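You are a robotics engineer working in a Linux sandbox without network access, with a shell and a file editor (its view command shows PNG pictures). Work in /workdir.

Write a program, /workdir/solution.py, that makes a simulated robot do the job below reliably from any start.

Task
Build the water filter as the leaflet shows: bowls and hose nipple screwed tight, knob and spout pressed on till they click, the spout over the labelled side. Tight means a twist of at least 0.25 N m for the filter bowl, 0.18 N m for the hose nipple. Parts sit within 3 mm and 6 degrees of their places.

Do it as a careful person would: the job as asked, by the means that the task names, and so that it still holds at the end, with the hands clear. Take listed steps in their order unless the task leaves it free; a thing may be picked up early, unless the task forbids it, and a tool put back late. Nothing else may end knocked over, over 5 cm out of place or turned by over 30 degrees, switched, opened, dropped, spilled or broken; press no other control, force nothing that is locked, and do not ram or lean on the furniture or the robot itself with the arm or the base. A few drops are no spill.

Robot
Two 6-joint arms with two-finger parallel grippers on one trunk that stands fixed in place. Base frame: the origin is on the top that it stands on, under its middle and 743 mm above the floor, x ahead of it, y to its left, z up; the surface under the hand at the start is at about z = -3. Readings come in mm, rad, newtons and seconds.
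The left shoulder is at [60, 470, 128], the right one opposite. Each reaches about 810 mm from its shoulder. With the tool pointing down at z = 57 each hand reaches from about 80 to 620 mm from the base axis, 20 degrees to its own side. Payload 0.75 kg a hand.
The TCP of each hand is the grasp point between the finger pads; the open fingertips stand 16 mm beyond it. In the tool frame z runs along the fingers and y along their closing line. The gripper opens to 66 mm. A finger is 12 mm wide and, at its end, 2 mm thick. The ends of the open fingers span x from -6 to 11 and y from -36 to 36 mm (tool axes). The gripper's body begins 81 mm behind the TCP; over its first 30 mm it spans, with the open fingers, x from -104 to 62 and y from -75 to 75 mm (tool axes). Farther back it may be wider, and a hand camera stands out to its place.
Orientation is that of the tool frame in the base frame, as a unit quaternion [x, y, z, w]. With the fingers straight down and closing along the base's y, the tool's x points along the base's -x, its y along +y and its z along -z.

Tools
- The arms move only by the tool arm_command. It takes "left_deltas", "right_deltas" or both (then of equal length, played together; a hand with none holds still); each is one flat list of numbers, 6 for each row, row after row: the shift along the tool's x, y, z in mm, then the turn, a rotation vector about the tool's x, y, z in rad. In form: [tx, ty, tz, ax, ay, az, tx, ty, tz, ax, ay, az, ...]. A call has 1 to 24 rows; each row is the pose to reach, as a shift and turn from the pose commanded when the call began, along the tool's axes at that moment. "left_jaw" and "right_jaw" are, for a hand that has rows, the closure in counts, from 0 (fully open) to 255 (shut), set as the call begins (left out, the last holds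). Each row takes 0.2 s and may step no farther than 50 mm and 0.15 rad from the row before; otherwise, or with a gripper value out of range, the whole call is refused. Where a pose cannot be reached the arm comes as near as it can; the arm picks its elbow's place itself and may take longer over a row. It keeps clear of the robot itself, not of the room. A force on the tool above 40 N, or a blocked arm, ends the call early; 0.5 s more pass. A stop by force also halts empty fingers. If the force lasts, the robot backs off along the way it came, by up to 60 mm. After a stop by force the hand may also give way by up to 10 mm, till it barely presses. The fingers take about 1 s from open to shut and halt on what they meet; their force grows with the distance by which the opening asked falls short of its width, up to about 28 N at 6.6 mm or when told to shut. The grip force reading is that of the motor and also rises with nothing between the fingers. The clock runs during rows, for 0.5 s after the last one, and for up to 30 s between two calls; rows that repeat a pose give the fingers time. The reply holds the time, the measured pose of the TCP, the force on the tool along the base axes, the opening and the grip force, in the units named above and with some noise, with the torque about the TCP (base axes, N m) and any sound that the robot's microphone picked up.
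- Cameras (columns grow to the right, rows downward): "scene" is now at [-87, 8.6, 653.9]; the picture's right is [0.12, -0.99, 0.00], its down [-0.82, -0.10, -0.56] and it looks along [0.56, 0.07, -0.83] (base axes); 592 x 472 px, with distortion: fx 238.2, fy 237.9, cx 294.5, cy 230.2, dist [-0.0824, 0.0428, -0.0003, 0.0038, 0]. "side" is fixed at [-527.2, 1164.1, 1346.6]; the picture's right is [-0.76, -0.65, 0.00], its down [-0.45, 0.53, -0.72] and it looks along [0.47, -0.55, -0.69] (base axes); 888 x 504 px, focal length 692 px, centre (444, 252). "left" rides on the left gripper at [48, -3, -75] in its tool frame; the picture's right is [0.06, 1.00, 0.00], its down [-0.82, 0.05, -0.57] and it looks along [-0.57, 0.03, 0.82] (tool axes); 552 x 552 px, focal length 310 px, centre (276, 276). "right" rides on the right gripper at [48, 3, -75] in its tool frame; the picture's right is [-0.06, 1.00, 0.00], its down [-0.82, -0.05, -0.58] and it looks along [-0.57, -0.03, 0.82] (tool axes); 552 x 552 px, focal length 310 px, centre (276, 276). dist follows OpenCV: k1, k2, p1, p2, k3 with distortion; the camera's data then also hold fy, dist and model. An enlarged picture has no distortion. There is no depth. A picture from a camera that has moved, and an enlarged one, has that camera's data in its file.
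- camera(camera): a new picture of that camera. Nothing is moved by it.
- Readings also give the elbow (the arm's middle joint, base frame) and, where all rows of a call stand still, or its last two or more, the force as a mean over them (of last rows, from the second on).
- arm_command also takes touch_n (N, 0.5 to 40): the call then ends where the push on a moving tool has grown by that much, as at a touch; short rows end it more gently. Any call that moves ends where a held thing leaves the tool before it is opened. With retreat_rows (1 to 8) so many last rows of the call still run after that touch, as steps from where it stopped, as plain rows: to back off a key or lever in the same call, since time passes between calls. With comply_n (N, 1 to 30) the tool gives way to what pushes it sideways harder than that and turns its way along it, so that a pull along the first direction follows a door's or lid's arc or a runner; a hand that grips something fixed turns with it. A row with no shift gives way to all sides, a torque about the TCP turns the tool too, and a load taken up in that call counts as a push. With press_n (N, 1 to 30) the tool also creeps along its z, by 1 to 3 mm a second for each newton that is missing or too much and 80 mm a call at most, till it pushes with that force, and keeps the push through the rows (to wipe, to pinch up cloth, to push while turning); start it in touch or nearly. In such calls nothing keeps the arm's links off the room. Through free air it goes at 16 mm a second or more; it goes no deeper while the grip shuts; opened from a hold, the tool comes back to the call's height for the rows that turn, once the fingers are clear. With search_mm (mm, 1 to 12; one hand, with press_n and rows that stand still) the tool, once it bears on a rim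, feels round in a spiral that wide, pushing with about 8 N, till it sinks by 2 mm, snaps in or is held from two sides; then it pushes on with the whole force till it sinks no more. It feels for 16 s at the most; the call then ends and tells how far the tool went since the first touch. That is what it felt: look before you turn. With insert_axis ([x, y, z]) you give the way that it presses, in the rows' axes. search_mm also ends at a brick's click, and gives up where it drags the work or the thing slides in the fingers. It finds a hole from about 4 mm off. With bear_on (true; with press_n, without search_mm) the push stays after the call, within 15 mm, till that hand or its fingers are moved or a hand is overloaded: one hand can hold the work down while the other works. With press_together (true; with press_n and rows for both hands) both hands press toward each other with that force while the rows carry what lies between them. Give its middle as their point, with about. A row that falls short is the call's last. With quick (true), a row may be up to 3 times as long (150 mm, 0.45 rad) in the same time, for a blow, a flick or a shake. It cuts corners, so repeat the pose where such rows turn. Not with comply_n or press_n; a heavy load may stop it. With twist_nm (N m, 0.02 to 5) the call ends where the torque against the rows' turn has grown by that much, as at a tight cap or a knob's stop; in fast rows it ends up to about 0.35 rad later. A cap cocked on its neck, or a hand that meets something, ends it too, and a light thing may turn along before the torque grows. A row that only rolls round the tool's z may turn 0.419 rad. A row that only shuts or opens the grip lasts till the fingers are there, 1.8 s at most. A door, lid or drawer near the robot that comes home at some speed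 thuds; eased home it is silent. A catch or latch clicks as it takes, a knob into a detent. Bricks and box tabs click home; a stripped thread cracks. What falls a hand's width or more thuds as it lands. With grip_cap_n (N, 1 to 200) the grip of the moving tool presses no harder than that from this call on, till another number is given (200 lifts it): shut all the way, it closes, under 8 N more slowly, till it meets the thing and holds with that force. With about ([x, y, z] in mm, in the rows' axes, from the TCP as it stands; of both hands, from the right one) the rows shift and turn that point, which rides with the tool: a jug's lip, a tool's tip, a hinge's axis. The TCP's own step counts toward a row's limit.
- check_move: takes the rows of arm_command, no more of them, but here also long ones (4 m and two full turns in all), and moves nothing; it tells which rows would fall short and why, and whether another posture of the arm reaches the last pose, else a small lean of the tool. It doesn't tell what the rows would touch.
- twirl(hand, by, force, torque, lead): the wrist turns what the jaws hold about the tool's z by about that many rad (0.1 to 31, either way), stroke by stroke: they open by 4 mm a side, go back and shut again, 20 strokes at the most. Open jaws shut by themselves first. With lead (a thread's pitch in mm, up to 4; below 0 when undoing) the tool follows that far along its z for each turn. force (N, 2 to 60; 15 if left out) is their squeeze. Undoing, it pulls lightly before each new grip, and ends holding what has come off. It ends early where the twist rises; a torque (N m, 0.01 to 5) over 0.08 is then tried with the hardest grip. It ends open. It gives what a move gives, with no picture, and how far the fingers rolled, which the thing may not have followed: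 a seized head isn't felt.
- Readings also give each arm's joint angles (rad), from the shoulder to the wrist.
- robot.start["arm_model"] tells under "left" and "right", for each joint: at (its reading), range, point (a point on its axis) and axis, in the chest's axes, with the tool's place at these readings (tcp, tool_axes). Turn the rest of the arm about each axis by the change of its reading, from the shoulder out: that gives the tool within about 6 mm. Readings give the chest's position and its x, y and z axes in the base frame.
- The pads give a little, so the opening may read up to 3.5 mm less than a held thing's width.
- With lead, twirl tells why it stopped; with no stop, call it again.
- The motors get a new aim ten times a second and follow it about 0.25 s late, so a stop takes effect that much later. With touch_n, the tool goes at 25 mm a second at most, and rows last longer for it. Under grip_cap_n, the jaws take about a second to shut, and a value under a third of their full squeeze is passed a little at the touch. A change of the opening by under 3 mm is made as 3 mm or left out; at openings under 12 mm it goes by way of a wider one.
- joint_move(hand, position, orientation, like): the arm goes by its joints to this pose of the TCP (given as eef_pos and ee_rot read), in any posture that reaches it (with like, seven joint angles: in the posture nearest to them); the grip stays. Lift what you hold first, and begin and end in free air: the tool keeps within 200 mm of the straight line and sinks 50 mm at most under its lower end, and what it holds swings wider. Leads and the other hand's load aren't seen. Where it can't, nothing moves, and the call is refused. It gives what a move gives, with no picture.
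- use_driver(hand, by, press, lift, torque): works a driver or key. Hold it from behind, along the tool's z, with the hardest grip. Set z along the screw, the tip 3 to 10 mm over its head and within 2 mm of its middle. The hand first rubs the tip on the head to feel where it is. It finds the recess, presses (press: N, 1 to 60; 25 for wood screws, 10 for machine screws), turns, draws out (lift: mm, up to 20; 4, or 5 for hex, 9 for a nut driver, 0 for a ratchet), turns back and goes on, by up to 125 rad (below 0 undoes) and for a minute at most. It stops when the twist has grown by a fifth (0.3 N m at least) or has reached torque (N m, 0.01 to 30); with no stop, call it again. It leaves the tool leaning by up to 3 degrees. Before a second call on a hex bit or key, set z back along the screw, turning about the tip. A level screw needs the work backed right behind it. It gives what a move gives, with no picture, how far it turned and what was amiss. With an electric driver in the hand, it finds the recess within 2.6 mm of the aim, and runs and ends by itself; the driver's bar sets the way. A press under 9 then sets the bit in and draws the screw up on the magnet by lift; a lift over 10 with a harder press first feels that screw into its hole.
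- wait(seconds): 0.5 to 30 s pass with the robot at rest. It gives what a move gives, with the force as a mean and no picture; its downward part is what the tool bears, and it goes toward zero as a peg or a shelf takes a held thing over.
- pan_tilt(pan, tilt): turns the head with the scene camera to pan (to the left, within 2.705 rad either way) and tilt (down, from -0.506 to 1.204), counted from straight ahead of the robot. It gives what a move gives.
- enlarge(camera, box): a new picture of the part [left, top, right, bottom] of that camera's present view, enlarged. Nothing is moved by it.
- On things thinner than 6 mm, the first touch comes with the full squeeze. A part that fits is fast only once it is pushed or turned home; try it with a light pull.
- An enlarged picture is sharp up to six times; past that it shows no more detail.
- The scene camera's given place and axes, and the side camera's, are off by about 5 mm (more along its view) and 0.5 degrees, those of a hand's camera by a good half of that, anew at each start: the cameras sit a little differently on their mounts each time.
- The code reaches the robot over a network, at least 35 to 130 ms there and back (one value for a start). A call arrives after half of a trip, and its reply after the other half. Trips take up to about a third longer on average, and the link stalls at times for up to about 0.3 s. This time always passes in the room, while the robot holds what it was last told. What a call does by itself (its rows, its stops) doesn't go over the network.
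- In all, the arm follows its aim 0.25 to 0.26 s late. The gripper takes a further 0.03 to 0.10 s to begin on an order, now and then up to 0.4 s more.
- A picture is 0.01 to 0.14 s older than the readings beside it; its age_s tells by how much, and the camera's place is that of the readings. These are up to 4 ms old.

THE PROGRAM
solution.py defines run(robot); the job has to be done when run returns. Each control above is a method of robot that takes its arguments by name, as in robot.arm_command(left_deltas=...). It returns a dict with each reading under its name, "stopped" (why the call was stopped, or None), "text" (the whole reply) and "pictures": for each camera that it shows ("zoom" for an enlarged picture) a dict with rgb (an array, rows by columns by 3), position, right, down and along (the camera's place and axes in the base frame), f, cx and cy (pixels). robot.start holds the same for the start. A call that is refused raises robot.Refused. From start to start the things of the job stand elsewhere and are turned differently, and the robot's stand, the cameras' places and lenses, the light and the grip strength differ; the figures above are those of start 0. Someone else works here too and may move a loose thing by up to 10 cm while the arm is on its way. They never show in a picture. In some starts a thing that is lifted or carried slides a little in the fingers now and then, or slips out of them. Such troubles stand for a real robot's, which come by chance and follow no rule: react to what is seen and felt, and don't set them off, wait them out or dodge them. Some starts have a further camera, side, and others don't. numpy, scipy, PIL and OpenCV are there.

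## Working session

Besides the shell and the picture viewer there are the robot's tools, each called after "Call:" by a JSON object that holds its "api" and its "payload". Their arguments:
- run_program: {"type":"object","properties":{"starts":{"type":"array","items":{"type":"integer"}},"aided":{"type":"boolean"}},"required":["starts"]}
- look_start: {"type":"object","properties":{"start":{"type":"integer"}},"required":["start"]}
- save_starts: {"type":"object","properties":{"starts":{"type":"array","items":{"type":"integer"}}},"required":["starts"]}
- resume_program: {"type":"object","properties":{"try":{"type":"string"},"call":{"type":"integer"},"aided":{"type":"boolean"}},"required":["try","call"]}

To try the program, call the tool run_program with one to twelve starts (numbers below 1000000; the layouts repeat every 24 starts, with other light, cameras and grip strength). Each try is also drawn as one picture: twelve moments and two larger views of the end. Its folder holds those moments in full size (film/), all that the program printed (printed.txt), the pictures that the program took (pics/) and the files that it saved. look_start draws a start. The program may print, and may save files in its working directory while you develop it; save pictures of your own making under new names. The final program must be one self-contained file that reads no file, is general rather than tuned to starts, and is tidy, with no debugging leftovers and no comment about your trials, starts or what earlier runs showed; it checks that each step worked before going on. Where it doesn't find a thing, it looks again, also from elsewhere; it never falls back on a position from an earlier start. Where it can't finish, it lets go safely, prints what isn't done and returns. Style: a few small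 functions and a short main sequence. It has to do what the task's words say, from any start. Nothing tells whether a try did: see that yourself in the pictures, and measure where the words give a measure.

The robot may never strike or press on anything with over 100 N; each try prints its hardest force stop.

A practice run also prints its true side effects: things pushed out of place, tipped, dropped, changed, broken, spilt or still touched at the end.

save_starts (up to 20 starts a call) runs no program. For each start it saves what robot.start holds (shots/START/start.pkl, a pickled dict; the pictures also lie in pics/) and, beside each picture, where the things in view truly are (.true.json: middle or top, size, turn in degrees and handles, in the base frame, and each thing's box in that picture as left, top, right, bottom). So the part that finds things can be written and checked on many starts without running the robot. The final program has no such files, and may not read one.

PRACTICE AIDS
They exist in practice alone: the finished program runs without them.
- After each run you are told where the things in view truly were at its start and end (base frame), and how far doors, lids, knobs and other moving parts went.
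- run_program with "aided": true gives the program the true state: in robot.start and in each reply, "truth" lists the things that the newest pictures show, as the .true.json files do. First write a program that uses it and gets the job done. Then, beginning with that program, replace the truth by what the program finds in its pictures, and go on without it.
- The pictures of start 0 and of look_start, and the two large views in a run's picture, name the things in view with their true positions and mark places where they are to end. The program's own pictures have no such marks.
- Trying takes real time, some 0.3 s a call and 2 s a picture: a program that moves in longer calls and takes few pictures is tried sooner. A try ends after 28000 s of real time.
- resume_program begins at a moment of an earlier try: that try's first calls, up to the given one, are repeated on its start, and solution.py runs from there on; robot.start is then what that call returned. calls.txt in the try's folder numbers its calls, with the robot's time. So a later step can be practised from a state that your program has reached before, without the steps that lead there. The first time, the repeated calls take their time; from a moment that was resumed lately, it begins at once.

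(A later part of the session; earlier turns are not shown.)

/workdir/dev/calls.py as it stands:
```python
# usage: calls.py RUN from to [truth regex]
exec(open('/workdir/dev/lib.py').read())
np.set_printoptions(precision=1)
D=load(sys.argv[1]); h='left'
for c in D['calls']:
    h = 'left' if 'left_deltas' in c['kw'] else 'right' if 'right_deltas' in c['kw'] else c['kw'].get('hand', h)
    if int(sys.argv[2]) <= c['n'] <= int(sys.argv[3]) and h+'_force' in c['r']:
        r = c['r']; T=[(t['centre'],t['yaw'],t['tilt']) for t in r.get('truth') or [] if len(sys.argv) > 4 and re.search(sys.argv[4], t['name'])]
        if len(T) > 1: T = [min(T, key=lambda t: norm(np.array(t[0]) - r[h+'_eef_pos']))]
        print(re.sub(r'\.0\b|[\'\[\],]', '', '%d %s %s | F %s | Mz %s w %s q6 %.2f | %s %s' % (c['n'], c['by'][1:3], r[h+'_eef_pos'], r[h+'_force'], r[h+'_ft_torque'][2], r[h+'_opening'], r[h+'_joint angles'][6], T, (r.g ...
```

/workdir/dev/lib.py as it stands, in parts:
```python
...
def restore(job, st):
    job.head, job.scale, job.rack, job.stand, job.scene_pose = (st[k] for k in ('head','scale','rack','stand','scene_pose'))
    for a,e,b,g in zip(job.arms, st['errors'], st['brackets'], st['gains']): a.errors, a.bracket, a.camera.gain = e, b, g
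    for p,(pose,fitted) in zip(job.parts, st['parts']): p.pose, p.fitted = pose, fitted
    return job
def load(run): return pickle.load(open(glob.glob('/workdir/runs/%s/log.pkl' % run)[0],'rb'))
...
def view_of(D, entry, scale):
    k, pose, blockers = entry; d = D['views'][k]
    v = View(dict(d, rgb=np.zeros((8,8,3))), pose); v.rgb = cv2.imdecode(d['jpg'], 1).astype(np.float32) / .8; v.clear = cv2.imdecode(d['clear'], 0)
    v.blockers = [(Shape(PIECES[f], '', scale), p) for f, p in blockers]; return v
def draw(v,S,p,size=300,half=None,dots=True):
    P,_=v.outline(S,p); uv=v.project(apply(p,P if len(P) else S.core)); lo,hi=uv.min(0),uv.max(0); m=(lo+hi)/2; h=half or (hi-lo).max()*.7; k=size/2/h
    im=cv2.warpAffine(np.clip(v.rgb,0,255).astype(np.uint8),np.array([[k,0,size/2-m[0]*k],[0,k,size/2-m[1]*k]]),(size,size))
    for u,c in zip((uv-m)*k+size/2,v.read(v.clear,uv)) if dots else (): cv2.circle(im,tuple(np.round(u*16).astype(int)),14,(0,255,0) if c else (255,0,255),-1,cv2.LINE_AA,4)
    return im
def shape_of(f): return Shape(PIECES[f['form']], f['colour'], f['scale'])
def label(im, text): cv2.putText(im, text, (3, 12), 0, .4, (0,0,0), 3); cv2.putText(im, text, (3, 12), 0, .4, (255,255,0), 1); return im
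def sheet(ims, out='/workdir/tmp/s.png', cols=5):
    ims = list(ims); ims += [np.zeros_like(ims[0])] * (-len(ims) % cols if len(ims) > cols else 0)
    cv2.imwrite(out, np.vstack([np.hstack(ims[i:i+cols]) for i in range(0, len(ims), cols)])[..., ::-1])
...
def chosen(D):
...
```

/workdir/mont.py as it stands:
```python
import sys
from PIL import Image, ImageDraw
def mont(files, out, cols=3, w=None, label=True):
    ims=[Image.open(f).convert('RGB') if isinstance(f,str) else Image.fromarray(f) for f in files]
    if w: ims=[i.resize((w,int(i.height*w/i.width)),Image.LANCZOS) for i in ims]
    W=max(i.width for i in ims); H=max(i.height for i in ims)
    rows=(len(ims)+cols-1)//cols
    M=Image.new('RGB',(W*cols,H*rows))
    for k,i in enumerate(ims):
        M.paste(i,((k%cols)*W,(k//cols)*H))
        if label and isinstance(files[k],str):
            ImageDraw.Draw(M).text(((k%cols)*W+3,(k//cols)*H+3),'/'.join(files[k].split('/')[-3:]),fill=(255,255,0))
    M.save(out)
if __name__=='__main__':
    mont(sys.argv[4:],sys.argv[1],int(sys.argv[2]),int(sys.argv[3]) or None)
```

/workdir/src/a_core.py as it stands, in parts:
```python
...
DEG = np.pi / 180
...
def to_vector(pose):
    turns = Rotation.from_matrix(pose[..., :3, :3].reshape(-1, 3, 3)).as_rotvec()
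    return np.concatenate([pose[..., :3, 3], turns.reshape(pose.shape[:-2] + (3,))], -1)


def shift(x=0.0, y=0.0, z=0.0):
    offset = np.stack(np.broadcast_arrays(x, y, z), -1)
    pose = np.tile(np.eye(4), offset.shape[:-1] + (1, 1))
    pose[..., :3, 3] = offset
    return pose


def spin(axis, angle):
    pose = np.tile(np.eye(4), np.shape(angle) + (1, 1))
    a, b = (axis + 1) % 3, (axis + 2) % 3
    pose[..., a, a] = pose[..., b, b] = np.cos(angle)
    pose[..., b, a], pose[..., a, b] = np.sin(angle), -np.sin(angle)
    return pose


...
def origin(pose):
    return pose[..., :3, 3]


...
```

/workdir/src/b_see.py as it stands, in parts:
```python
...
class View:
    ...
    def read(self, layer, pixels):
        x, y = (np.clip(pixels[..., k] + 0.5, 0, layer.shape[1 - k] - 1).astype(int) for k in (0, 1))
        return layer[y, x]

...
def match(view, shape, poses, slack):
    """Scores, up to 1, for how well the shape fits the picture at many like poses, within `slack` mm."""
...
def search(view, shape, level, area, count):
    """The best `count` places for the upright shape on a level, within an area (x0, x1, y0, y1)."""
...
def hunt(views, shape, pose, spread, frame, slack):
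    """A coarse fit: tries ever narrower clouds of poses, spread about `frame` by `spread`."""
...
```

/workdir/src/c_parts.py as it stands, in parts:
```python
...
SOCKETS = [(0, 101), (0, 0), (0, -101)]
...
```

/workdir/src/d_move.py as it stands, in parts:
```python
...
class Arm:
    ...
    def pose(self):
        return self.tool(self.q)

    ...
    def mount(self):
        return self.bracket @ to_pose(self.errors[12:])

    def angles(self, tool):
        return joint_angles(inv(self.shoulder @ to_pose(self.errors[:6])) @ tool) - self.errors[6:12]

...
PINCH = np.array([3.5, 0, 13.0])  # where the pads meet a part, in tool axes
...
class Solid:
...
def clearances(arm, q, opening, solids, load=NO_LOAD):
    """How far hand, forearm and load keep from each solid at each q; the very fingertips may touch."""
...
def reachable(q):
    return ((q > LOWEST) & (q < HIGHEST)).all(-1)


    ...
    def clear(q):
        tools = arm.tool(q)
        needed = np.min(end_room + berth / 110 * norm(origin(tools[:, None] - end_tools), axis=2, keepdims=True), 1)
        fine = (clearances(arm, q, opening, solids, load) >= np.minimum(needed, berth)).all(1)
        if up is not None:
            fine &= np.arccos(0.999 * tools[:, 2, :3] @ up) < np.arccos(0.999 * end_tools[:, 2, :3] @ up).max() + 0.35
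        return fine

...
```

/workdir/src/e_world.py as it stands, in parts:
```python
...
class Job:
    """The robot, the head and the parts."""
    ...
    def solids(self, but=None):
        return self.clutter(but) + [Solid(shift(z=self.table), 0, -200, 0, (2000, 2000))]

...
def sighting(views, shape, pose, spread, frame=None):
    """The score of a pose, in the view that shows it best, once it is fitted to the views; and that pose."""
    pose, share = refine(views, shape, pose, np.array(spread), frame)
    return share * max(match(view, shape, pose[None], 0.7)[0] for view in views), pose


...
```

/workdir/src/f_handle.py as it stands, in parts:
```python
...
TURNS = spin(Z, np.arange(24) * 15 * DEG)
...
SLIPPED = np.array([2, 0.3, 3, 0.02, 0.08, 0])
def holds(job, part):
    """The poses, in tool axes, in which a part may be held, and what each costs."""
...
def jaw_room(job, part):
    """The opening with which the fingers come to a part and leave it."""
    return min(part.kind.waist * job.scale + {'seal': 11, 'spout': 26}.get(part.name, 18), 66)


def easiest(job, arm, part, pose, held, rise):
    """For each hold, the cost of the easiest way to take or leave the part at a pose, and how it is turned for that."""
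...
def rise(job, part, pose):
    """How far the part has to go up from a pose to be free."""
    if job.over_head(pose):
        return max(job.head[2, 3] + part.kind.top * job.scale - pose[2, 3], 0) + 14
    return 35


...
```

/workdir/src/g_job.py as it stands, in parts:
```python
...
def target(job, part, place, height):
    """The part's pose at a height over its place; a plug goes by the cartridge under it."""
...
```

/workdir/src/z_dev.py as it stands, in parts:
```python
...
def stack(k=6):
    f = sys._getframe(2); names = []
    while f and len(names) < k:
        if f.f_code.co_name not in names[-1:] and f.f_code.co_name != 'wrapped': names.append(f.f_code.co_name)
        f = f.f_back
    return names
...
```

```bash
cd /workdir && for s in 28 26 31 33 35; do echo "### $s"; ./lg 020_start$s . 200 | awk '/STEP 15/{p=1} p' | grep -v settle | cut -c1-150 | awk '/push/{printf "%s:%s F%s ", $4, $7, $NF; next} {print}'; done; ./lg 020_start27 . 200 | awk '/STEP 3/{p=1} /STEP 5/{p=0} p' | grep -E "STEP|TROUB|take"
```

```text
### 28
[801 1341s] === STEP 15 spout
[801 1341s] take spout right [352.1 -344.1 16.9] tilt 0.75
[805 1354s] see grasp spout r score 0.42 0.45 moved [-0.7 0.6 0.8] tilt [-1.5 0.7] head [63. -460.6 -18.5] gap 40.3
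[808 1357s] see grasp spout r score 0.41 0.39 moved [0. 0.1 0.3] tilt [-1.4 0.5] head [63.1 -460.5 -18.2] gap 35.5
[817 1368s] see grasp spout r score 0.31 0.40 moved [-0.8 0.4 0.5] tilt [-0.5 -0.1] head [62.3 -460.1 -17.7] gap 9.2
[821 1376s] TROUBLE the spout has shifted in the hand ['check_hold', 'line_up', 'put', 'move', 'bring', 'fit']
<run_path>.Trouble: the spout has shifted in the hand
During handling of the above exception, another exception occurred:
RuntimeError: holding
### 26
[870 1486s] === STEP 15 spout
[870 1486s] take spout right [280.1 -542.6 14.2] tilt 0.75
[874 1497s] see grasp spout r score 0.41 0.44 moved [-0.7 1.7 2.5] tilt [-2.5 0.7] head [9. -498.2 -16.6] gap 40.2
[877 1500s] see grasp spout r score 0.44 0.46 moved [0.7 -0.6 0.5] tilt [-3. 1.4] head [9.7 -498.8 -16.1] gap 35.0
[883 1507s] see grasp spout r score 0.43 0.40 moved [-0.1 0.3 0.3] tilt [-2.9 1.4] head [9.6 -498.4 -15.8] gap 8.0
[887 1515s] see line_up spout r score 0.35 0.39 0.43 0.46 moved [0.1 1. 0.2] tilt [-0.2 -0.5] head [-35.1 -185.7 34.8] gap 8.0
[888 1515s] head line_up score 0.66 [-1.44 -0.12 0.39]
[897 1529s] lowered [0.3 -0. -0.5] F [0.7, -1.4, 3.3]
6:-0.7] F8.4] 10:-0.8] F10.1] 14:-1. F9.6] ['push',:'fasten'] Fsnap'] 18:-1.7] F11.9] [906 1540s] head inspect score 0.63 [-1.44 -0.11 0.4 ]
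[908 1540s] see inspect spout r score 0.36 0.45 moved [1. -0.8 -1.4] tilt [-0.4 0.7] head [-36.2 -189. 0.9] gap 40.2
### 31
[845 1450s] === STEP 15 spout
[845 1450s] take spout right [357. -299. 15.] tilt 0.75
[849 1462s] see grasp spout r score 0.49 0.47 moved [-0.5 0.6 0.9] tilt [-2.2 -1. ] head [33.6 -449. -18.3] gap 40.0
[852 1465s] see grasp spout r score 0.43 0.44 moved [-0.7 -0.8 -0. ] tilt [-2.1 -0.2] head [32.8 -449.8 -18.4] gap 35.0
[860 1475s] see grasp spout r score 0.39 0.39 moved [-0.3 0.8 0.6] tilt [-1.1 0.2] head [32.6 -448.9 -17.8] gap 8.4
[864 1482s] see line_up spout r score 0.41 0.43 0.46 0.40 moved [0. -0.6 -0. ] tilt [-0.5 1. ] head [-33.4 -194.4 32.2] gap 8.4
[865 1482s] head line_up score 0.63 [-9.3 1.44 2.75]
[878 1502s] lowered [-0.3 -0.4 -0.6] F [1.2, 1.5, 3.3]
6:-0.9] F5.1] 10:-1. F9.4] 14:-1.2] F11.9] 18:-1.3] F15.2] 22:-1.3] F17.7] 26:-1.5] F18.8] 30:-1.6] F20.8] ['push',:'fasten'] Fsnap'] 34:-2.4] F18.9] [891 1517s] head inspect score 0.64 [-9.31 1.42 2.74]
[893 1517s] see inspect spout r score 0.47 0.48 moved [0.6 -0.2 -1.6] tilt [-0. 0.2] head [-36.7 -188.5 0.8] gap 40.5
### 33
[861 1494s] === STEP 15 spout
[861 1494s] take spout right [471.9 -454.4 13.7] tilt 0.75
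[865 1509s] see grasp spout r score 0.38 0.42 moved [-1.6 1.7 1.9] tilt [-2.4 1. ] head [164.7 -468.9 -17.2] gap 40.0
[868 1512s] see grasp spout r score 0.48 0.48 moved [-0.5 0.3 0.1] tilt [-1.9 0.8] head [164.1 -468.6 -17.1] gap 35.1
[874 1520s] see grasp spout r score 0.42 0.47 moved [-0.6 0.5 0.5] tilt [-1.7 0.5] head [163.5 -468. -16.5] gap 8.1
[878 1527s] see line_up spout r score 0.27 0.36 0.48 0.43 moved [-0.1 0.8 -0.6] tilt [-0.1 -0.3] head [-34. -187.1 34. ] gap 8.1
[879 1527s] head line_up score 0.63 [-0.96 0.77 0.2 ]
[889 1543s] lowered [0.1 0.5 -0.3] F [-1.9, -1.0, 3.4]
6:-0.1] F6.6] 10:-0.2] F10.2] 14:-0.3] F11.4] 18:-0.4] F15.3] ['push',:'fasten'] Fsnap'] 22:-1.6] F16.9] [899 1555s] head inspect score 0.64 [-0.97 0.77 0.2 ]
[901 1555s] see inspect spout r score 0.38 0.45 moved [0.8 -0.6 -0.9] tilt [-0.4 0.5] head [-36.5 -188.9 1.5] gap 40.0
### 35
[813 1379s] === STEP 15 spout
[813 1379s] take spout right [223.9 -262.6 14.5] tilt 0.75
[817 1392s] see grasp spout r score 0.38 0.36 moved [-0.1 -0.4 -0.3] tilt [-1.7 -0.8] head [-120.7 -461.7 -19.6] gap 40.6
[820 1396s] see grasp spout r score 0.37 0.35 moved [0. -0.2 -0. ] tilt [-1.8 -0.6] head [-120.7 -461.9 -19.7] gap 34.6
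[827 1404s] see grasp spout r score 0.19 0.32 moved [0. 3. 1.8] tilt [-1.6 -0.6] head [-120.2 -458.7 -17.7] gap 8.2
[831 1412s] see line_up spout r score 0.27 0.31 0.43 0.46 moved [-0.5 2. 0.8] tilt [0. -0.7] head [-33.7 -189. 34.6] gap 8.2
[832 1412s] head line_up score 0.66 [-8.56 -4.18 2.58]
[844 1430s] lowered [0.8 0.5 1.2] F [-0.2, -0.5, 2.8]
4:-1.7] F2.1] 6:0. F5.4] 10:-0.1] F8.1] 14:-0.1] F12.7] 18:-0.3] F16.0] ['push',:'fasten'] Fsnap'] 22:-1.3] F14.9] [855 1442s] head inspect score 0.65 [-8.57 -4.09 2.59]
[857 1442s] see inspect spout r score 0.46 0.49 moved [0.2 0.2 -1.3] tilt [-0.1 0.1] head [-37. -188. 1.1] gap 40.1
[193 400s] === STEP 3 seal
[193 400s] take seal left [211.3 489.3 12.3] tilt -0.15
[233 463s] === STEP 4 seal
[233 463s] TROUBLE no seal is within reach ['choose', 'bring', 'fit', 'run', '<module>', '_run_code']
[243 475s] take seal left [194.6 559.8 12.3] tilt 0.15
```

```bash
cd /workdir && python - <<'E'
exec(open('dev/lib.py').read())
D=load('020_start28')
ims=[]
for n in (817,821):
  for f in [f for f in D['fits'] if f['n']==n]:
    print(n,f['by'][:4],f.get('score'),f['share'],to_vector(inv(f['start'])@f['pose']))
  F=[f for f in D['fits'] if f['n']==n]
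  f=max(F,key=lambda f:f['score'])
  for e in f['views']: ims.append(draw(view_of(D,e,f['scale']),shape_of(f),F[0]['start'] if n==821 else f['pose'],440))
sheet(ims,cols=2)
E
python dev/calls.py 020_start28 808 821 spout
```

```text
817 ['sighting', '<genexpr>', 'best_fit', 'examine'] 0.3135898794848564 0.576530612244898 [ 0.39  0.05 -0.04  0.   -0.01  0.02]
817 ['sighting', '<genexpr>', 'best_fit', 'examine'] 0.396113928263621 0.6666666666666666 [ 0.66 -0.02 -0.39  0.   -0.01  0.02]
821 ['sighting', '<genexpr>', 'best_fit', '<genexpr>'] 0.01829985903555266 0.21844660194174756 [0.   0.09 0.02 0.   0.   0.  ]
821 ['sighting', '<genexpr>', 'best_fit', '<genexpr>'] 0.024853225162226707 0.22885572139303484 [ 0.05  0.13 -0.    0.    0.   -0.  ]
821 ['sighting', '<genexpr>', 'best_fit', '<genexpr>'] 0.027787741618683904 0.23853211009174313 [-0.62  1.36 -0.02  0.04  0.01  0.03]
821 ['sighting', '<genexpr>', 'best_fit', '<genexpr>'] 0.09651466551620638 0.3074074074074074 [-0.36  0.33  0.3   0.    0.01  0.01]
809 follow nudge 335.6 -360.6 96.2 | F 4.1 0.9 -1.9 | Mz 0.01 w 35.5 q6 -2.02 | (322 -333 109 -121 2) 
810 follow nudge 335.5 -361.2 93.7 | F -2.8 1 0.4 | Mz -0.03 w 35.5 q6 -2.01 | (322 -333 109 -121 2) 
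811 follow glide 341.8 -345.9 76.7 | F -0.8 -1 4 | Mz 0.05 w 35.5 q6 -2.06 | (322 -333 109 -121 2) 
812 follow nudge 340.5 -346.4 76.6 | F 6.3 2.1 -2.7 | Mz -0.2 w 35.5 q6 -2.06 | (322 -333 109 -121 2) 
813 follow nudge 340.4 -346.5 76.6 | F 0.2 -0.4 -1.9 | Mz 0.03 w 35.5 q6 -2.06 | (322 -333 109 -121 2) 
814 follow nudge 341.3 -346 78.2 | F 4.1 -0.2 -3.9 | Mz 0.08 w 35.5 q6 -2.06 | (322 -333 109 -121 2) 
815 grip grasp 341 -346 78.6 | F 1.9 0.3 -0.3 | Mz 0.02 w 9.2 q6 -2.05 | (323 -333 109 -121 1) 
818 follow glide 339.1 -349 109.7 | F 0.2 0.3 -6 | Mz -0.05 w 9.2 q6 -1.90 | (320 -334 141 -121 1) 
819 follow travel 248.8 -83.3 129.9 | F -4.1 -5 -2.2 | Mz -0.16 w 9.2 q6 -1.57 | (221 -77 143 -85 20) 
```

View /workdir/tmp/s.png

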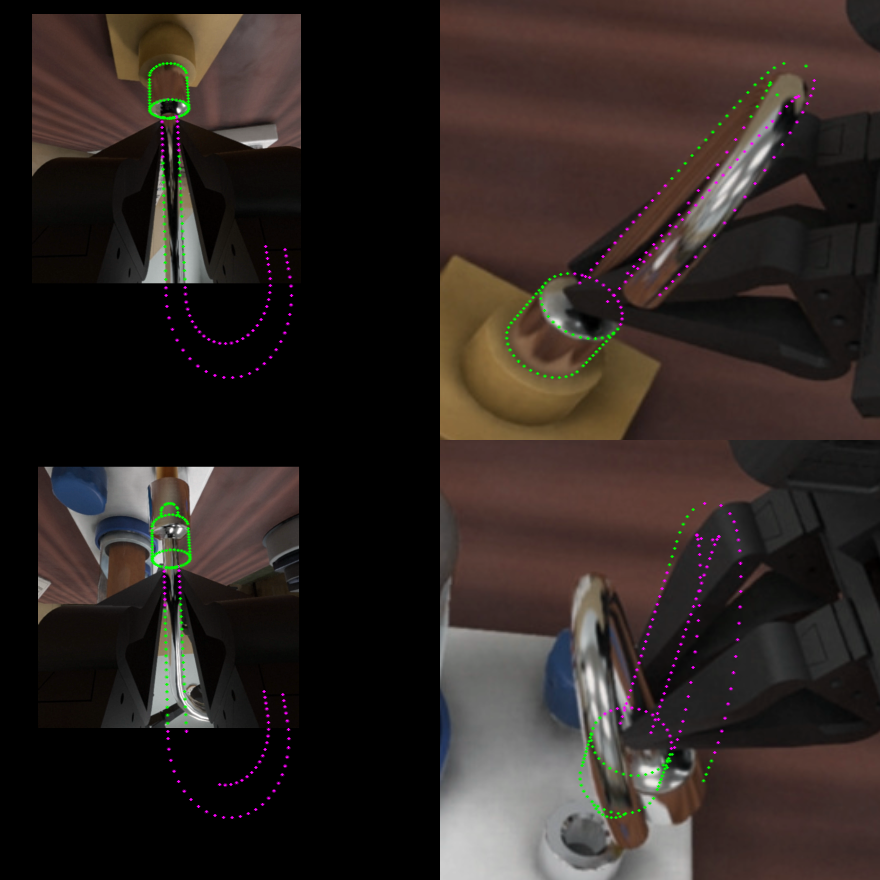

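```bash
cd /workdir && python - <<'E'
exec(open('dev/lib.py').read())
D=load('020_start27')
job=restore(Job(FakeRobot), D['states'][4])
part=[p for p in job.parts if p.name=='seal' and not p.fitted][0]
print(origin(part.pose), 'rack', to_vector(job.rack), job.table)
for p in job.parts:
    if p.pose is not None and norm(origin(p.pose-part.pose))<200: print(p.name, origin(p.pose))
held,costs=holds(job,part)
arm=job.arms[0]
print(easiest(job,arm,part,part.pose,held,35)[0])
goal=target(job,part,SOCKETS[2],17)
print(easiest(job,arm,part,goal,held,rise(job,part,goal))[0])
tools=(part.pose@TURNS@inv(held)[:,None])
st=np.stack([tools@shift(z=-b) for b in (0,25,50)]+[shift(z=u)@tools for u in (17,35)],2).reshape(-1,5,4,4)
q=arm.angles(st); ok=reachable(q).all(1); print(ok.sum(), len(ok))
S=job.solids(part); room=clearances(arm,q[ok],jaw_room(job,part),S).min(1)
k=room.argmin(1); print(np.sort(room.min(1))[-10:], np.bincount(k)); 
for i in set(k): print(i,to_vector(S[i].pose),S[i].radius,S[i].bottom,S[i].top,S[i].half)
for s in (26,31,33,35):
    D=load('020_start%d'%s); st=D['state']; print(s,'spout',to_vector(inv(st['head']@spin(Z,np.pi))@st['parts'][-1][0])[3:]/DEG, 'knob',origin(inv(st['head'])@st['parts'][-2][0])/st['scale'], [(t['name'],t['yaw']) for t in D['truth'] if 'spout' in t['name'] or 'head' in t['name']], to_vector(st['head'])[5]/DEG)
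E
for s in 26 28 31 33 35; do ./lg 020_start$s "see inspect knob" | sed 's/.*tilt/tilt/'; done
```

```text
[202.39 572.07  -4.09] rack [211.48 488.34  12.4    0.     0.     1.81] -4.09122039134629
seal [202.39 572.07  -4.09]
[inf inf inf inf inf inf inf inf inf inf inf inf inf inf inf inf inf inf inf inf inf inf inf inf inf inf]
[3.37 3.47 3.3  3.39 3.19 3.31 3.06 3.26 3.14 3.25 3.11 3.12 3.1  3.12 3.37 3.44 3.6  3.61 3.74 3.74 3.87 3.85 4.19 3.99 6.94 9.74]
464 624
[-0.52 -0.52 -0.52 -0.52 -0.52 -0.52 -0.52 -0.52 -0.52 -0.52] [  0   0   0   0   0   0   0   0   0   0   0   0   0   0 140   0  13   0   0   0 125  16 154   0   0   0   0   0   0   0   7   0   0   0   0   0   0   0   0   0   0   0   9]
42 [ 0.    0.   -4.09  0.    0.    0.  ] 0 -200 0 (2000, 2000)
14 [ 60. 470. 128.   0.   0.   0.] 88 -130 45 (0, 0)
16 [  5. 470. 128.   0.   0.   0.] 0 -140 -126 (170, 112)
20 [229.53 492.78  12.4    0.     0.     1.81] 0 -20 0 (np.float64(117.40266472570656), 3)
21 [193.43 483.89  12.4    0.     0.     1.81] 0 -20 0 (np.float64(117.40266472570656), 3)
22 [211.48 488.34  12.4    0.     0.     1.81] 0 -20 -9.78355539380888 (np.float64(119.35937580446834), np.float64(37.177510496473744))
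30 [413.58 454.92  -4.09   0.     0.     0.  ] 21.817328528193805 0 103.90135828225031 (0, 0)
26 spout [ 0.71  0.42 -4.36] knob [  28.77 -189.19    8.55] [('filter spout', -94.0)] -0.545292525675844
31 spout [0.2  0.   0.12] knob [  28.85 -188.63    8.38] [('filter spout', -87.0)] 3.8413580759286594
33 spout [ 0.57  0.31 -1.55] knob [  26.98 -188.61    9.62] [('filter spout', -84.0)] 6.821518013994419
35 spout [0.12 0.06 2.27] knob [  26.85 -188.38    9.34] [('filter spout', -80.0)] 8.296037922954575
tilt [-8.2 4.8] head [29.1 -190.1 9.7] gap 46.9
tilt [-5.2 1.8] head [28.8 -189.2 8.5] gap 40.2
tilt [-6.3 -1.5] head [29.1 -187.8 9.1] gap 50.3
tilt [-1.7 1.2] head [27.5 -188.3 9.2] gap 40.3
tilt [-7. -1.1] head [29.2 -188.3 9.1] gap 47.5
tilt [-6.9 1.3] head [28.8 -188.6 8.4] gap 40.0
tilt [1.4 -0.6] head [26.9 -188.5 11.2] gap 47.6
tilt [0.5 -0.1] head [27. -188.6 9.6] gap 40.0
tilt [-0.3 0.5] head [26.9 -188.3 10.3] gap 47.5
tilt [0.5 1.1] head [26.9 -188.4 9.3] gap 40.1
```

```bash
cd /workdir && for s in 26 31; do echo "## $s"; ./lg 020_start$s . 200 | awk '/STEP 14/{p=1} /STEP 15/{p=0} p' | grep -v "settle\|head" | cut -c1-120;  done; python dev/calls.py 020_start31 812 845 knob | cut -c1-150
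```

```text
## 26
[828 1423s] === STEP 14 knob
[828 1423s] take knob right [266. -451.8 -4.2] tilt -0.15
[850 1463s] lowered [0.4 0.3 1. ] F [1.8, -0.1, 5.6]
[851 1464s] push 4 [-0.1 0. 0.6] F [4.5, 1.9, 8.1]
[862 1479s] push 6 [-0.2 -0.2 -0.3] F [3.1, 2.0, 9.9]
[863 1480s] push 10 [-0.4 -0.2 -0.3] F [1.9, 0.5, 10.4]
[864 1481s] push 14 [-0.5 -0.3 -0.4] F [3.9, 2.6, 13.5]
[865 1482s] NEWS ['push', 'press_home', 'press', 'fasten'] None ['heard: snap']
[865 1482s] push 18 [-0.4 -0.6 -1.5] F [-0.1, -1.2, 14.7]
## 31
[798 1379s] === STEP 14 knob
[798 1379s] take knob right [371.2 -215.5 -3.8] tilt -0.15
[822 1422s] lowered [-0. -0.3 0.8] F [-2.7, -3.3, 3.9]
[834 1440s] push 6 [-0. -0.1 -0.2] F [1.3, 3.5, 9.9]
[835 1441s] push 10 [-0. 0.1 -0.3] F [1.3, 4.2, 14.8]
[836 1442s] push 14 [-0.1 0.1 -0.3] F [0.3, 1.1, 13.9]
[837 1443s] push 18 [-0.2 0.1 -0.3] F [2.2, 4.1, 18.2]
[838 1444s] push 22 [-0.1 0.1 -0.4] F [1.6, 0.8, 19.6]
[839 1445s] push 26 [-0.1 0.1 -0.5] F [1.1, 1.9, 22.8]
[840 1446s] NEWS ['push', 'press_home', 'press', 'fasten'] None ['heard: snap']
[840 1446s] push 30 [-0.3 0. -1.1] F [2.3, 3.9, 27.2]
815 follow glide 332.9 -59.3 74.3 | F 1.3 2.1 2.8 | Mz -0.03 w 28.6 q6 1.31 | (328 -58 63 -139 2) 
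816 follow nudge 332.7 -58.7 73.6 | F -7.4 -9.8 -1.4 | Mz -0.04 w 28.6 q6 1.31 | (328 -58 62 -139 2) 
817 follow nudge 333.1 -57.3 74.8 | F -4.7 -5.9 -2 | Mz -0.11 w 28.6 q6 1.30 | (328 -56 63 -139 3) 
818 follow nudge 332.7 -58.3 69.3 | F 0.4 1.2 3 | Mz 0.04 w 28.6 q6 1.30 | (328 -57 58 -139 2) 
819 follow nudge 333.8 -57.7 66.4 | F -4 -4.6 2.2 | Mz -0.12 w 28.6 q6 1.30 | (329 -57 55 -139 2) 
820 follow nudge 333.6 -58 64.2 | F -6.1 -6.4 -0.2 | Mz -0.09 w 28.6 q6 1.30 | (329 -57 53 -139 2) 
821 follow nudge 333.7 -58.4 62.4 | F 4.4 5.2 1.8 | Mz -0.06 w 28.6 q6 1.30 | (329 -57 51 -140 2) 
822 follow nudge 333.4 -58.2 60.5 | F -2.7 -3.3 3.9 | Mz -0.1 w 28.6 q6 1.30 | (329 -57 49 -140 3) 
823 follow let_go 333.5 -58.3 60.7 | F -3.2 -4 -2.4 | Mz -0.04 w 28.6 q6 1.30 | (329 -57 49 -140 3) 
824 grip let_go 333.1 -58 60.8 | F 1.4 2.7 0.3 | Mz -0.05 w 47.5 q6 1.30 | (329 -57 49 -140 0) 
825 follow glide 336.6 -60.2 81.2 | F -1.7 -1.5 -4.1 | Mz -0.07 w 47.5 q6 1.30 | (329 -57 49 -140 0) 
826 follow glide 342.2 -62.5 109.2 | F -0.7 -0.4 -5.3 | Mz -0.01 w 47.5 q6 1.30 | (329 -57 49 -140 0) 
830 follow travel 332.4 -58.4 122.6 | F 1.7 1.1 -2.2 | Mz 0.13 w 9 q6 1.49 | (329 -57 49 -140 0) 
831 follow glide 332.4 -57.5 81.2 | F 1.5 1.2 3.9 | Mz 0.1 w 9 q6 1.50 | (329 -57 49 -140 0) 
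832 follow nudge 331.1 -57.7 79.6 | F -6.8 -9.6 -0.5 | Mz 0.03 w 9 q6 1.50 | (329 -57 49 -140 0) 
833 follow glide 332.2 -56.2 75.8 | F 2.2 4.4 1.1 | Mz 0.02 w 9 q6 1.50 | (329 -57 49 -140 0) 
834 push press_home 332.2 -56.3 75.6 | F 1.3 3.5 9.9 | Mz -0.02 w 9.2 q6 1.50 | (329 -57 49 -140 0) 
835 push press_home 332.2 -56.1 75.5 | F 1.3 4.2 14.8 | Mz -0.1 w 9.2 q6 1.49 | (329 -57 49 -139 0) 
836 push press_home 332.1 -56.1 75.5 | F 0.3 1.1 13.9 | Mz -0.07 w 9.2 q6 1.49 | (329 -57 49 -139 0) 
837 push press_home 332 -56.1 75.5 | F 2.2 4.1 18.2 | Mz -0.02 w 9.2 q6 1.49 | (329 -57 49 -139 0) 
838 push press_home 332.1 -56.1 75.4 | F 1.6 0.8 19.6 | Mz 0.01 w 9.2 q6 1.49 | (329 -57 49 -139 1) 
839 push press_home 332.1 -56.1 75.3 | F 1.1 1.9 22.8 | Mz -0.07 w 9.2 q6 1.49 | (329 -57 48 -139 1) 
840 push press_home 332 -56.2 74.7 | F 2.3 3.9 27.2 | Mz 0.01 w 9.2 q6 1.49 | (329 -57 48 -139 0) heard: snap
841 follow glide 332 -56.2 100.4 | F -0.2 -0.4 -4.4 | Mz -0.03 w 9 q6 1.49 | (329 -57 48 -139 0) 
842 follow glide 331.6 -56.5 123.2 | F 0.8 -0.4 -4.7 | Mz -0.06 w 40 q6 1.49 | (329 -57 48 -139 0) 
```

```bash
cd /workdir && python - <<'E'
exec(open('dev/lib.py').read())
ims=[]
for s in (26,31,35):
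  D=load('020_start%d'%s)
  F=[f for f in chosen(D) if f['form']=='knob']
  for f in (F[0],F[-2],F[-1]):
    for e in f['views']: ims.append(label(draw(view_of(D,e,f['scale']),shape_of(f),f['pose'],264),'%d %d %.2f'%(s,f['n'],f['score'])))
sheet(ims,cols=5)
E
```

```text
(no output)
```

View /workdir/tmp/s.png

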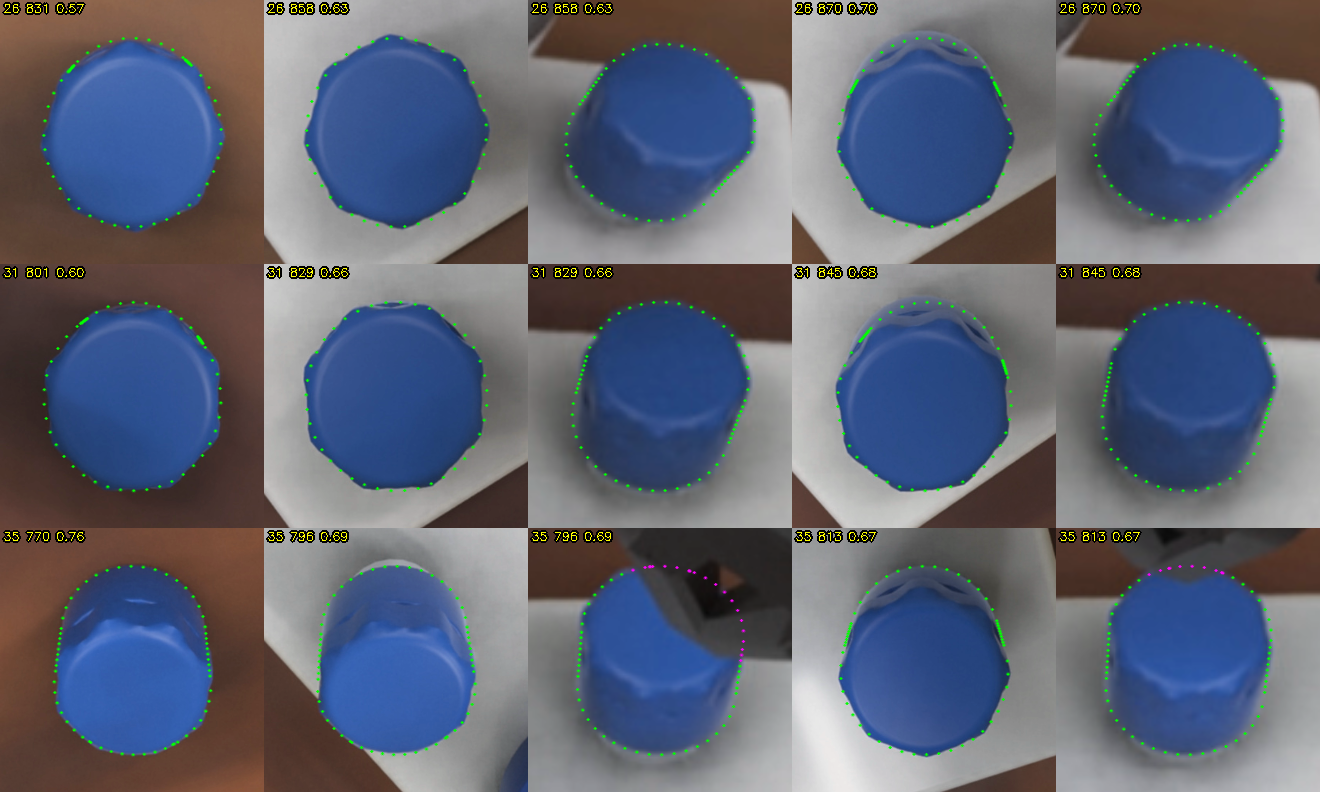

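```bash
cd /workdir
python - <<'E'
exec(open('dev/lib.py').read())
ims=[]
for s in (26,31,33,35):
  D=load('020_start%d'%s); st=D['state']
  F=[f for f in chosen(D) if f['form']=='spout']
  for f in F:
    V=[view_of(D,e,f['scale']) for e in f['views']]
    V[0].least=.35
    S=shape_of(f); out=[]
    for mask in (1,0):
        if not mask: V[1].clear[4:-4,4:-4]=1
        sp=np.array([1,1,1,.01,.01,.06]); fr=shift(*origin(f['pose']@shift(z=45)))
        sc,p=max((sighting(V,S,g,sp,fr) for g in (f['pose'],hunt(V,S,f['pose'],sp,fr,2))),key=lambda a:a[0])
        out+= ['%.2f'%sc,'%.1f'%(np.arctan2(p[1,0],p[0,0])/DEG%360), origin(p-f['pose']), p[:2,2]/DEG]
    print(s,f['n'],f['what'],'was %.1f'%(np.arctan2(f['pose'][1,0],f['pose'][0,0])/DEG%360),'true',f['truth'] and (f['truth']['yaw']-90)%360,*out)
    if f['what']=='check_hold': ims.append(draw(V[1],S,p,330))
sheet(ims,cols=4)
E
```

```text
26 874 grasp was 212.3 true 205.0 0.45 208.1 [ 0.34 -0.99  0.28] [-2.81  1.6 ] 0.42 207.8 [ 0.48 -1.23 -0.13] [-2.73  1.51]
26 877 grasp was 207.8 true 205.0 0.47 207.5 [ 0.11 -0.16  0.1 ] [-3.02  1.51] 0.46 207.6 [-0.11  0.09 -0.04] [-2.87  1.33]
26 883 grasp was 207.7 true 205.0 0.44 206.3 [-0.59  0.49  0.28] [-2.66  1.3 ] 0.41 208.4 [-0.85  0.54  0.19] [-2.51  1.42]
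26 887 check_hold was 179.8 true 177.0 0.44 179.0 [ 0.02  0.71 -0.26] [-0.34 -0.79] 0.41 176.5 [ 0.09  1.13 -0.72] [-0.58 -1.91]
26 908 inspect was 175.1 true 176.0 0.46 175.0 [ 0.08 -0.02  0.01] [-0.44  0.7 ] 0.47 174.9 [ 0.07 -0.    0.01] [-0.43  0.69]
31 849 grasp was 208.7 true 210.0 0.48 208.2 [-0.2   0.16  0.22] [-2.27 -1.11] 0.49 208.6 [-0.44 -0.08  0.15] [-2.23 -0.86]
31 852 grasp was 210.0 true 210.0 0.45 210.0 [-0.21  0.09 -0.02] [-2.02 -0.16] 0.46 210.3 [-0.23  0.1   0.02] [-1.99 -0.19]
31 860 grasp was 209.8 true 210.0 0.45 208.8 [ 0.47  0.01 -0.04] [-1.28 -0.1 ] 0.47 208.4 [ 0.38 -0.06 -0.18] [-1.18 -0.21]
31 864 check_hold was 183.8 true 184.0 0.47 179.0 [0.33 0.01 0.14] [-0.98  0.6 ] 0.37 183.3 [ 0.14 -0.18  0.22] [-0.7   0.99]
31 893 inspect was 184.0 true 183.0 0.51 183.9 [-0.07 -0.21 -0.01] [0.05 0.34] 0.51 183.9 [-0.08 -0.2   0.01] [0.05 0.33]
33 865 grasp was 168.3 true 169.0 0.42 168.4 [-0.4   0.34  0.04] [-1.96  0.59] 0.42 168.4 [-0.35  0.29  0.04] [-2.02  0.65]
33 868 grasp was 169.0 true 169.0 0.49 168.8 [-0.24  0.26  0.17] [-1.73  0.61] 0.49 168.3 [-0.2   0.26  0.13] [-1.77  0.54]
33 874 grasp was 168.5 true 169.0 0.46 163.5 [ 0.06  0.02 -0.1 ] [-1.77  0.44] 0.45 168.2 [-0.02  0.07 -0.01] [-1.74  0.45]
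33 878 check_hold was 186.2 true 187.0 0.48 187.1 [-0.2   0.31 -0.58] [0.06 0.12] 0.41 188.3 [-0.01 -0.13 -0.67] [-0.42  1.09]
33 901 inspect was 185.3 true 186.0 0.43 185.2 [-0.11  0.18 -0.09] [-0.27  0.39] 0.44 185.3 [0.05 0.02 0.07] [-0.41  0.52]
35 817 grasp was 212.1 true 213.0 0.36 211.1 [-1.07  0.91  2.31] [-2.07 -0.85] 0.36 211.0 [-1.09  0.96  2.28] [-2.06 -0.9 ]
35 820 grasp was 212.3 true 213.0 0.38 212.4 [ 0.04 -0.13  0.08] [-1.83 -0.46] 0.39 212.4 [ 0.05 -0.14  0.07] [-1.84 -0.45]
35 827 grasp was 211.1 true 215.0 0.41 213.0 [-0.51  0.93  0.95] [-1.21 -1.05] 0.38 213.5 [-0.7   0.78  0.87] [-1.22 -0.85]
35 831 check_hold was 189.9 true 192.0 0.45 192.4 [-0.01  0.   -0.04] [ 0.03 -0.73] 0.47 192.5 [ 0.07 -0.06 -0.11] [-0.11 -0.56]
35 857 inspect was 190.6 true 190.0 0.50 190.4 [0.23 0.04 0.25] [-0.22  0.07] 0.50 190.4 [0.23 0.04 0.25] [-0.22  0.07]
```

View /workdir/tmp/s.png

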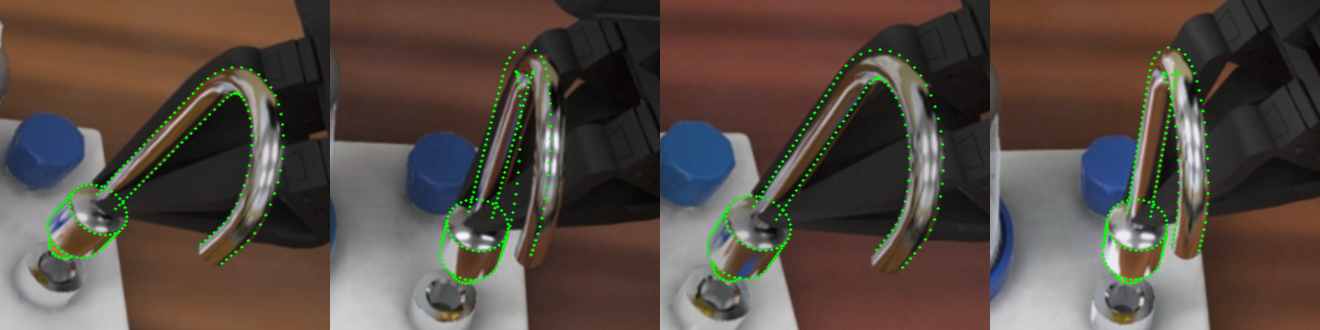

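```bash
cd /workdir && cat > dev/t_slip.py <<'E'
exec(open('/workdir/dev/lib.py').read())
from collections import defaultdict
rng=np.random.default_rng(0)
def grid(views,S,pose,pinch,keep=3):
    x,z=np.mgrid[-18:19:1.5,-18:19:1.5].reshape(2,-1); found=[]
    for a in np.arange(-48,49,6)*DEG:
        poses=pinch@shift(x,0,z)@spin(Y,a)@inv(pinch)@pose
        sc=sum(match(v,S,poses,1.5) for v in views); found.append((sc.max(),poses[sc.argmax()]))
    found.sort(key=lambda e:-e[0])
    return max((sighting(views,S,p,SLIPPED,pinch) for _,p in found[:keep]),key=lambda e:e[0])
def cem(views,S,pose,pinch):
    g=hunt(views,S,pose,np.array([8,.3,8,.02,.3,0]),pinch,7)
    return sighting(views,S,g,SLIPPED,pinch)
res=defaultdict(list)
for s in sys.argv[1:]:
    D=load(s); job=restore(Job(FakeRobot),D['state'])
    for f in chosen(D):
        if f['what']!='check_hold': continue
        V=[view_of(D,e,f['scale']) for e in f['views']]; V[0].least=.35
        c=[c for c in D['calls'] if c['n']<=f['n'] and c['control']=='enlarge' and c['kw']['camera']!='scene'][-1]
        arm=job.arms[c['kw']['camera']=='right']; pinch=V[0].pose@inv(arm.mount())@shift(*PINCH); S=shape_of(f)
        if f['form']=='spout': V[1].clear[4:-4,4:-4]=1
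        d=rng.uniform(-1,1,3)*[10,10,.5]*(f['score']>.17)
        prior=pinch@spin(Y,d[2])@shift(d[0],0,d[1])@inv(pinch)@f['pose']
        row=[f['score']]
        for m in (grid,cem):
            t=time.time(); sc,p=m(V,S,prior,pinch); row+=[sc,norm(origin(p-f['pose'])),np.arccos(min(1,p[:3,2]@f['pose'][:3,2]))/DEG,time.time()-t]
        res[f['form']].append(row)
for k,r in res.items():
    r=np.array(r); print(k,len(r),'grid ok',((r[:,2]<3)&(r[:,3]<6)).mean().round(2),'cem ok',((r[:,6]<3)&(r[:,7]<6)).mean().round(2),'median',np.median(r,0))
    if k=='spout': print(r)
E
(python dev/t_slip.py 020_start28 020_start26 > tmp/a.txt &  python dev/t_slip.py 020_start31 020_start35 > tmp/b.txt; wait); cat tmp/a.txt tmp/b.txt
```

```text
sieve 2 grid ok 1.0 cem ok 0.0 median [ 0.66  0.67  0.66  1.52  0.44  0.24 10.42 39.78  0.53]
nipple 2 grid ok 1.0 cem ok 0.5 median [ 0.4   0.42  0.28  0.24  0.47  0.18 13.34 20.61  0.52]
seal 6 grid ok 1.0 cem ok 0.83 median [0.69 0.7  0.24 0.27 0.55 0.66 0.69 0.88 0.57]
cartridge 6 grid ok 1.0 cem ok 0.5 median [0.64 0.64 0.29 0.17 0.71 0.44 5.54 1.13 0.51]
plug 9 grid ok 0.89 cem ok 0.67 median [0.47 0.48 0.52 1.12 0.6  0.44 1.27 3.38 0.52]
bowl 18 grid ok 0.94 cem ok 1.0 median [0.58 0.58 0.53 0.65 1.1  0.59 0.28 0.49 0.53]
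knob 2 grid ok 1.0 cem ok 0.5 median [0.69 0.7  0.22 1.37 0.45 0.61 2.07 7.04 0.48]
spout 2 grid ok 0.5 cem ok 0.5 median [ 0.24  0.22 11.    3.44  0.75  0.22  9.29  4.7   0.47]
[[ 0.1   0.1  19.5   5.41  0.77  0.05 17.8   9.17  0.44]
 [ 0.39  0.34  2.51  1.46  0.74  0.39  0.78  0.23  0.5 ]]
sieve 2 grid ok 1.0 cem ok 0.5 median [ 0.62  0.6   1.09  1.28  0.46  0.49  5.17 17.91  0.54]
nipple 2 grid ok 1.0 cem ok 0.0 median [ 0.37  0.37  0.72  0.91  0.49  0.08 31.63  7.81  0.48]
seal 6 grid ok 0.83 cem ok 0.67 median [0.92 0.91 0.2  0.52 0.56 0.9  0.19 0.72 0.55]
cartridge 6 grid ok 1.0 cem ok 0.67 median [0.65 0.67 0.19 0.16 0.72 0.63 0.22 0.19 0.48]
plug 7 grid ok 1.0 cem ok 0.86 median [0.52 0.58 1.28 2.97 0.59 0.58 1.34 3.04 0.53]
bowl 18 grid ok 1.0 cem ok 1.0 median [0.67 0.63 0.35 0.71 1.09 0.67 0.3  0.32 0.53]
knob 2 grid ok 0.0 cem ok 0.5 median [ 0.64  0.49  2.43 11.88  0.45  0.49  2.54 11.61  0.51]
spout 2 grid ok 1.0 cem ok 1.0 median [0.44 0.37 0.54 0.89 0.8  0.4  0.49 1.16 0.5 ]
[[0.43 0.34 0.54 1.47 0.75 0.39 0.76 2.11 0.49]
 [0.46 0.39 0.53 0.31 0.85 0.42 0.22 0.2  0.51]]
```

```bash
cd /workdir && python - <<'E'
exec(open('dev/lib.py').read())
D=load('020_start28'); job=restore(Job(FakeRobot),D['state']); arm=job.arms[1]
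f=[f for f in D['fits'] if f['n']==821][0]
V=[view_of(D,e,f['scale']) for e in f['views']]; V[0].least=.35; V[1].clear[4:-4,4:-4]=1
pinch=V[0].pose@inv(arm.mount())@shift(*PINCH); S=shape_of(f); pose=f['start']
print('expected yaw',np.arctan2(pose[1,0],pose[0,0])/DEG%360)
x,z=np.mgrid[-24:25:1.5,-24:25:1.5].reshape(2,-1); found=[]
for a in np.arange(-48,49,3)*DEG:
  for r in np.arange(-20,21,10)*DEG:
    poses=pinch@shift(x,0,z)@spin(Y,a)@inv(pinch)@pose@spin(Z,r)
    sc=np.array([match(v,S,poses,1.5) for v in V]); k=sc.sum(0).argmax(); found.append((sc[:,k].sum(),poses[k],a/DEG,r/DEG,x[k],z[k],sc[:,k]))
found.sort(key=lambda e:-e[0]); ims=[]
for e in found[:6]:
    sc,p=sighting(V,S,e[1],SLIPPED+[0,0,0,.01,.01,.05],pinch); print('%.2f %.2f'%(e[0],sc),*np.round(e[2:6]),e[6],to_vector(inv(pinch)@p@inv(pose)@pinch))
    if len(ims)<4: ims+=[draw(v,S,p,330) for v in V]
sheet(ims,cols=4)
E
```

```text
expected yaw 180.07523788379675
1.01 0.36 21.0 10.0 15.0 6.0 [0.51 0.5 ] [14.42  0.52  6.29 -0.14  0.35 -0.11]
1.00 0.30 21.0 20.0 15.0 8.0 [0.54 0.46] [14.38  0.98  6.82 -0.28  0.36 -0.21]
0.95 0.30 18.0 10.0 15.0 14.0 [0.54 0.4 ] [15.2   0.49 12.96 -0.13  0.31 -0.1 ]
0.94 0.21 15.0 10.0 15.0 18.0 [0.49 0.45] [15.21  0.26 17.71 -0.12  0.26 -0.1 ]
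0.92 0.37 21.0 0.0 15.0 6.0 [0.51 0.42] [14.25  0.06  6.38  0.02  0.36  0.01]
0.90 0.21 12.0 0.0 15.0 16.0 [0.53 0.37] [15.35  0.06 15.54 -0.01  0.23 -0.01]
```

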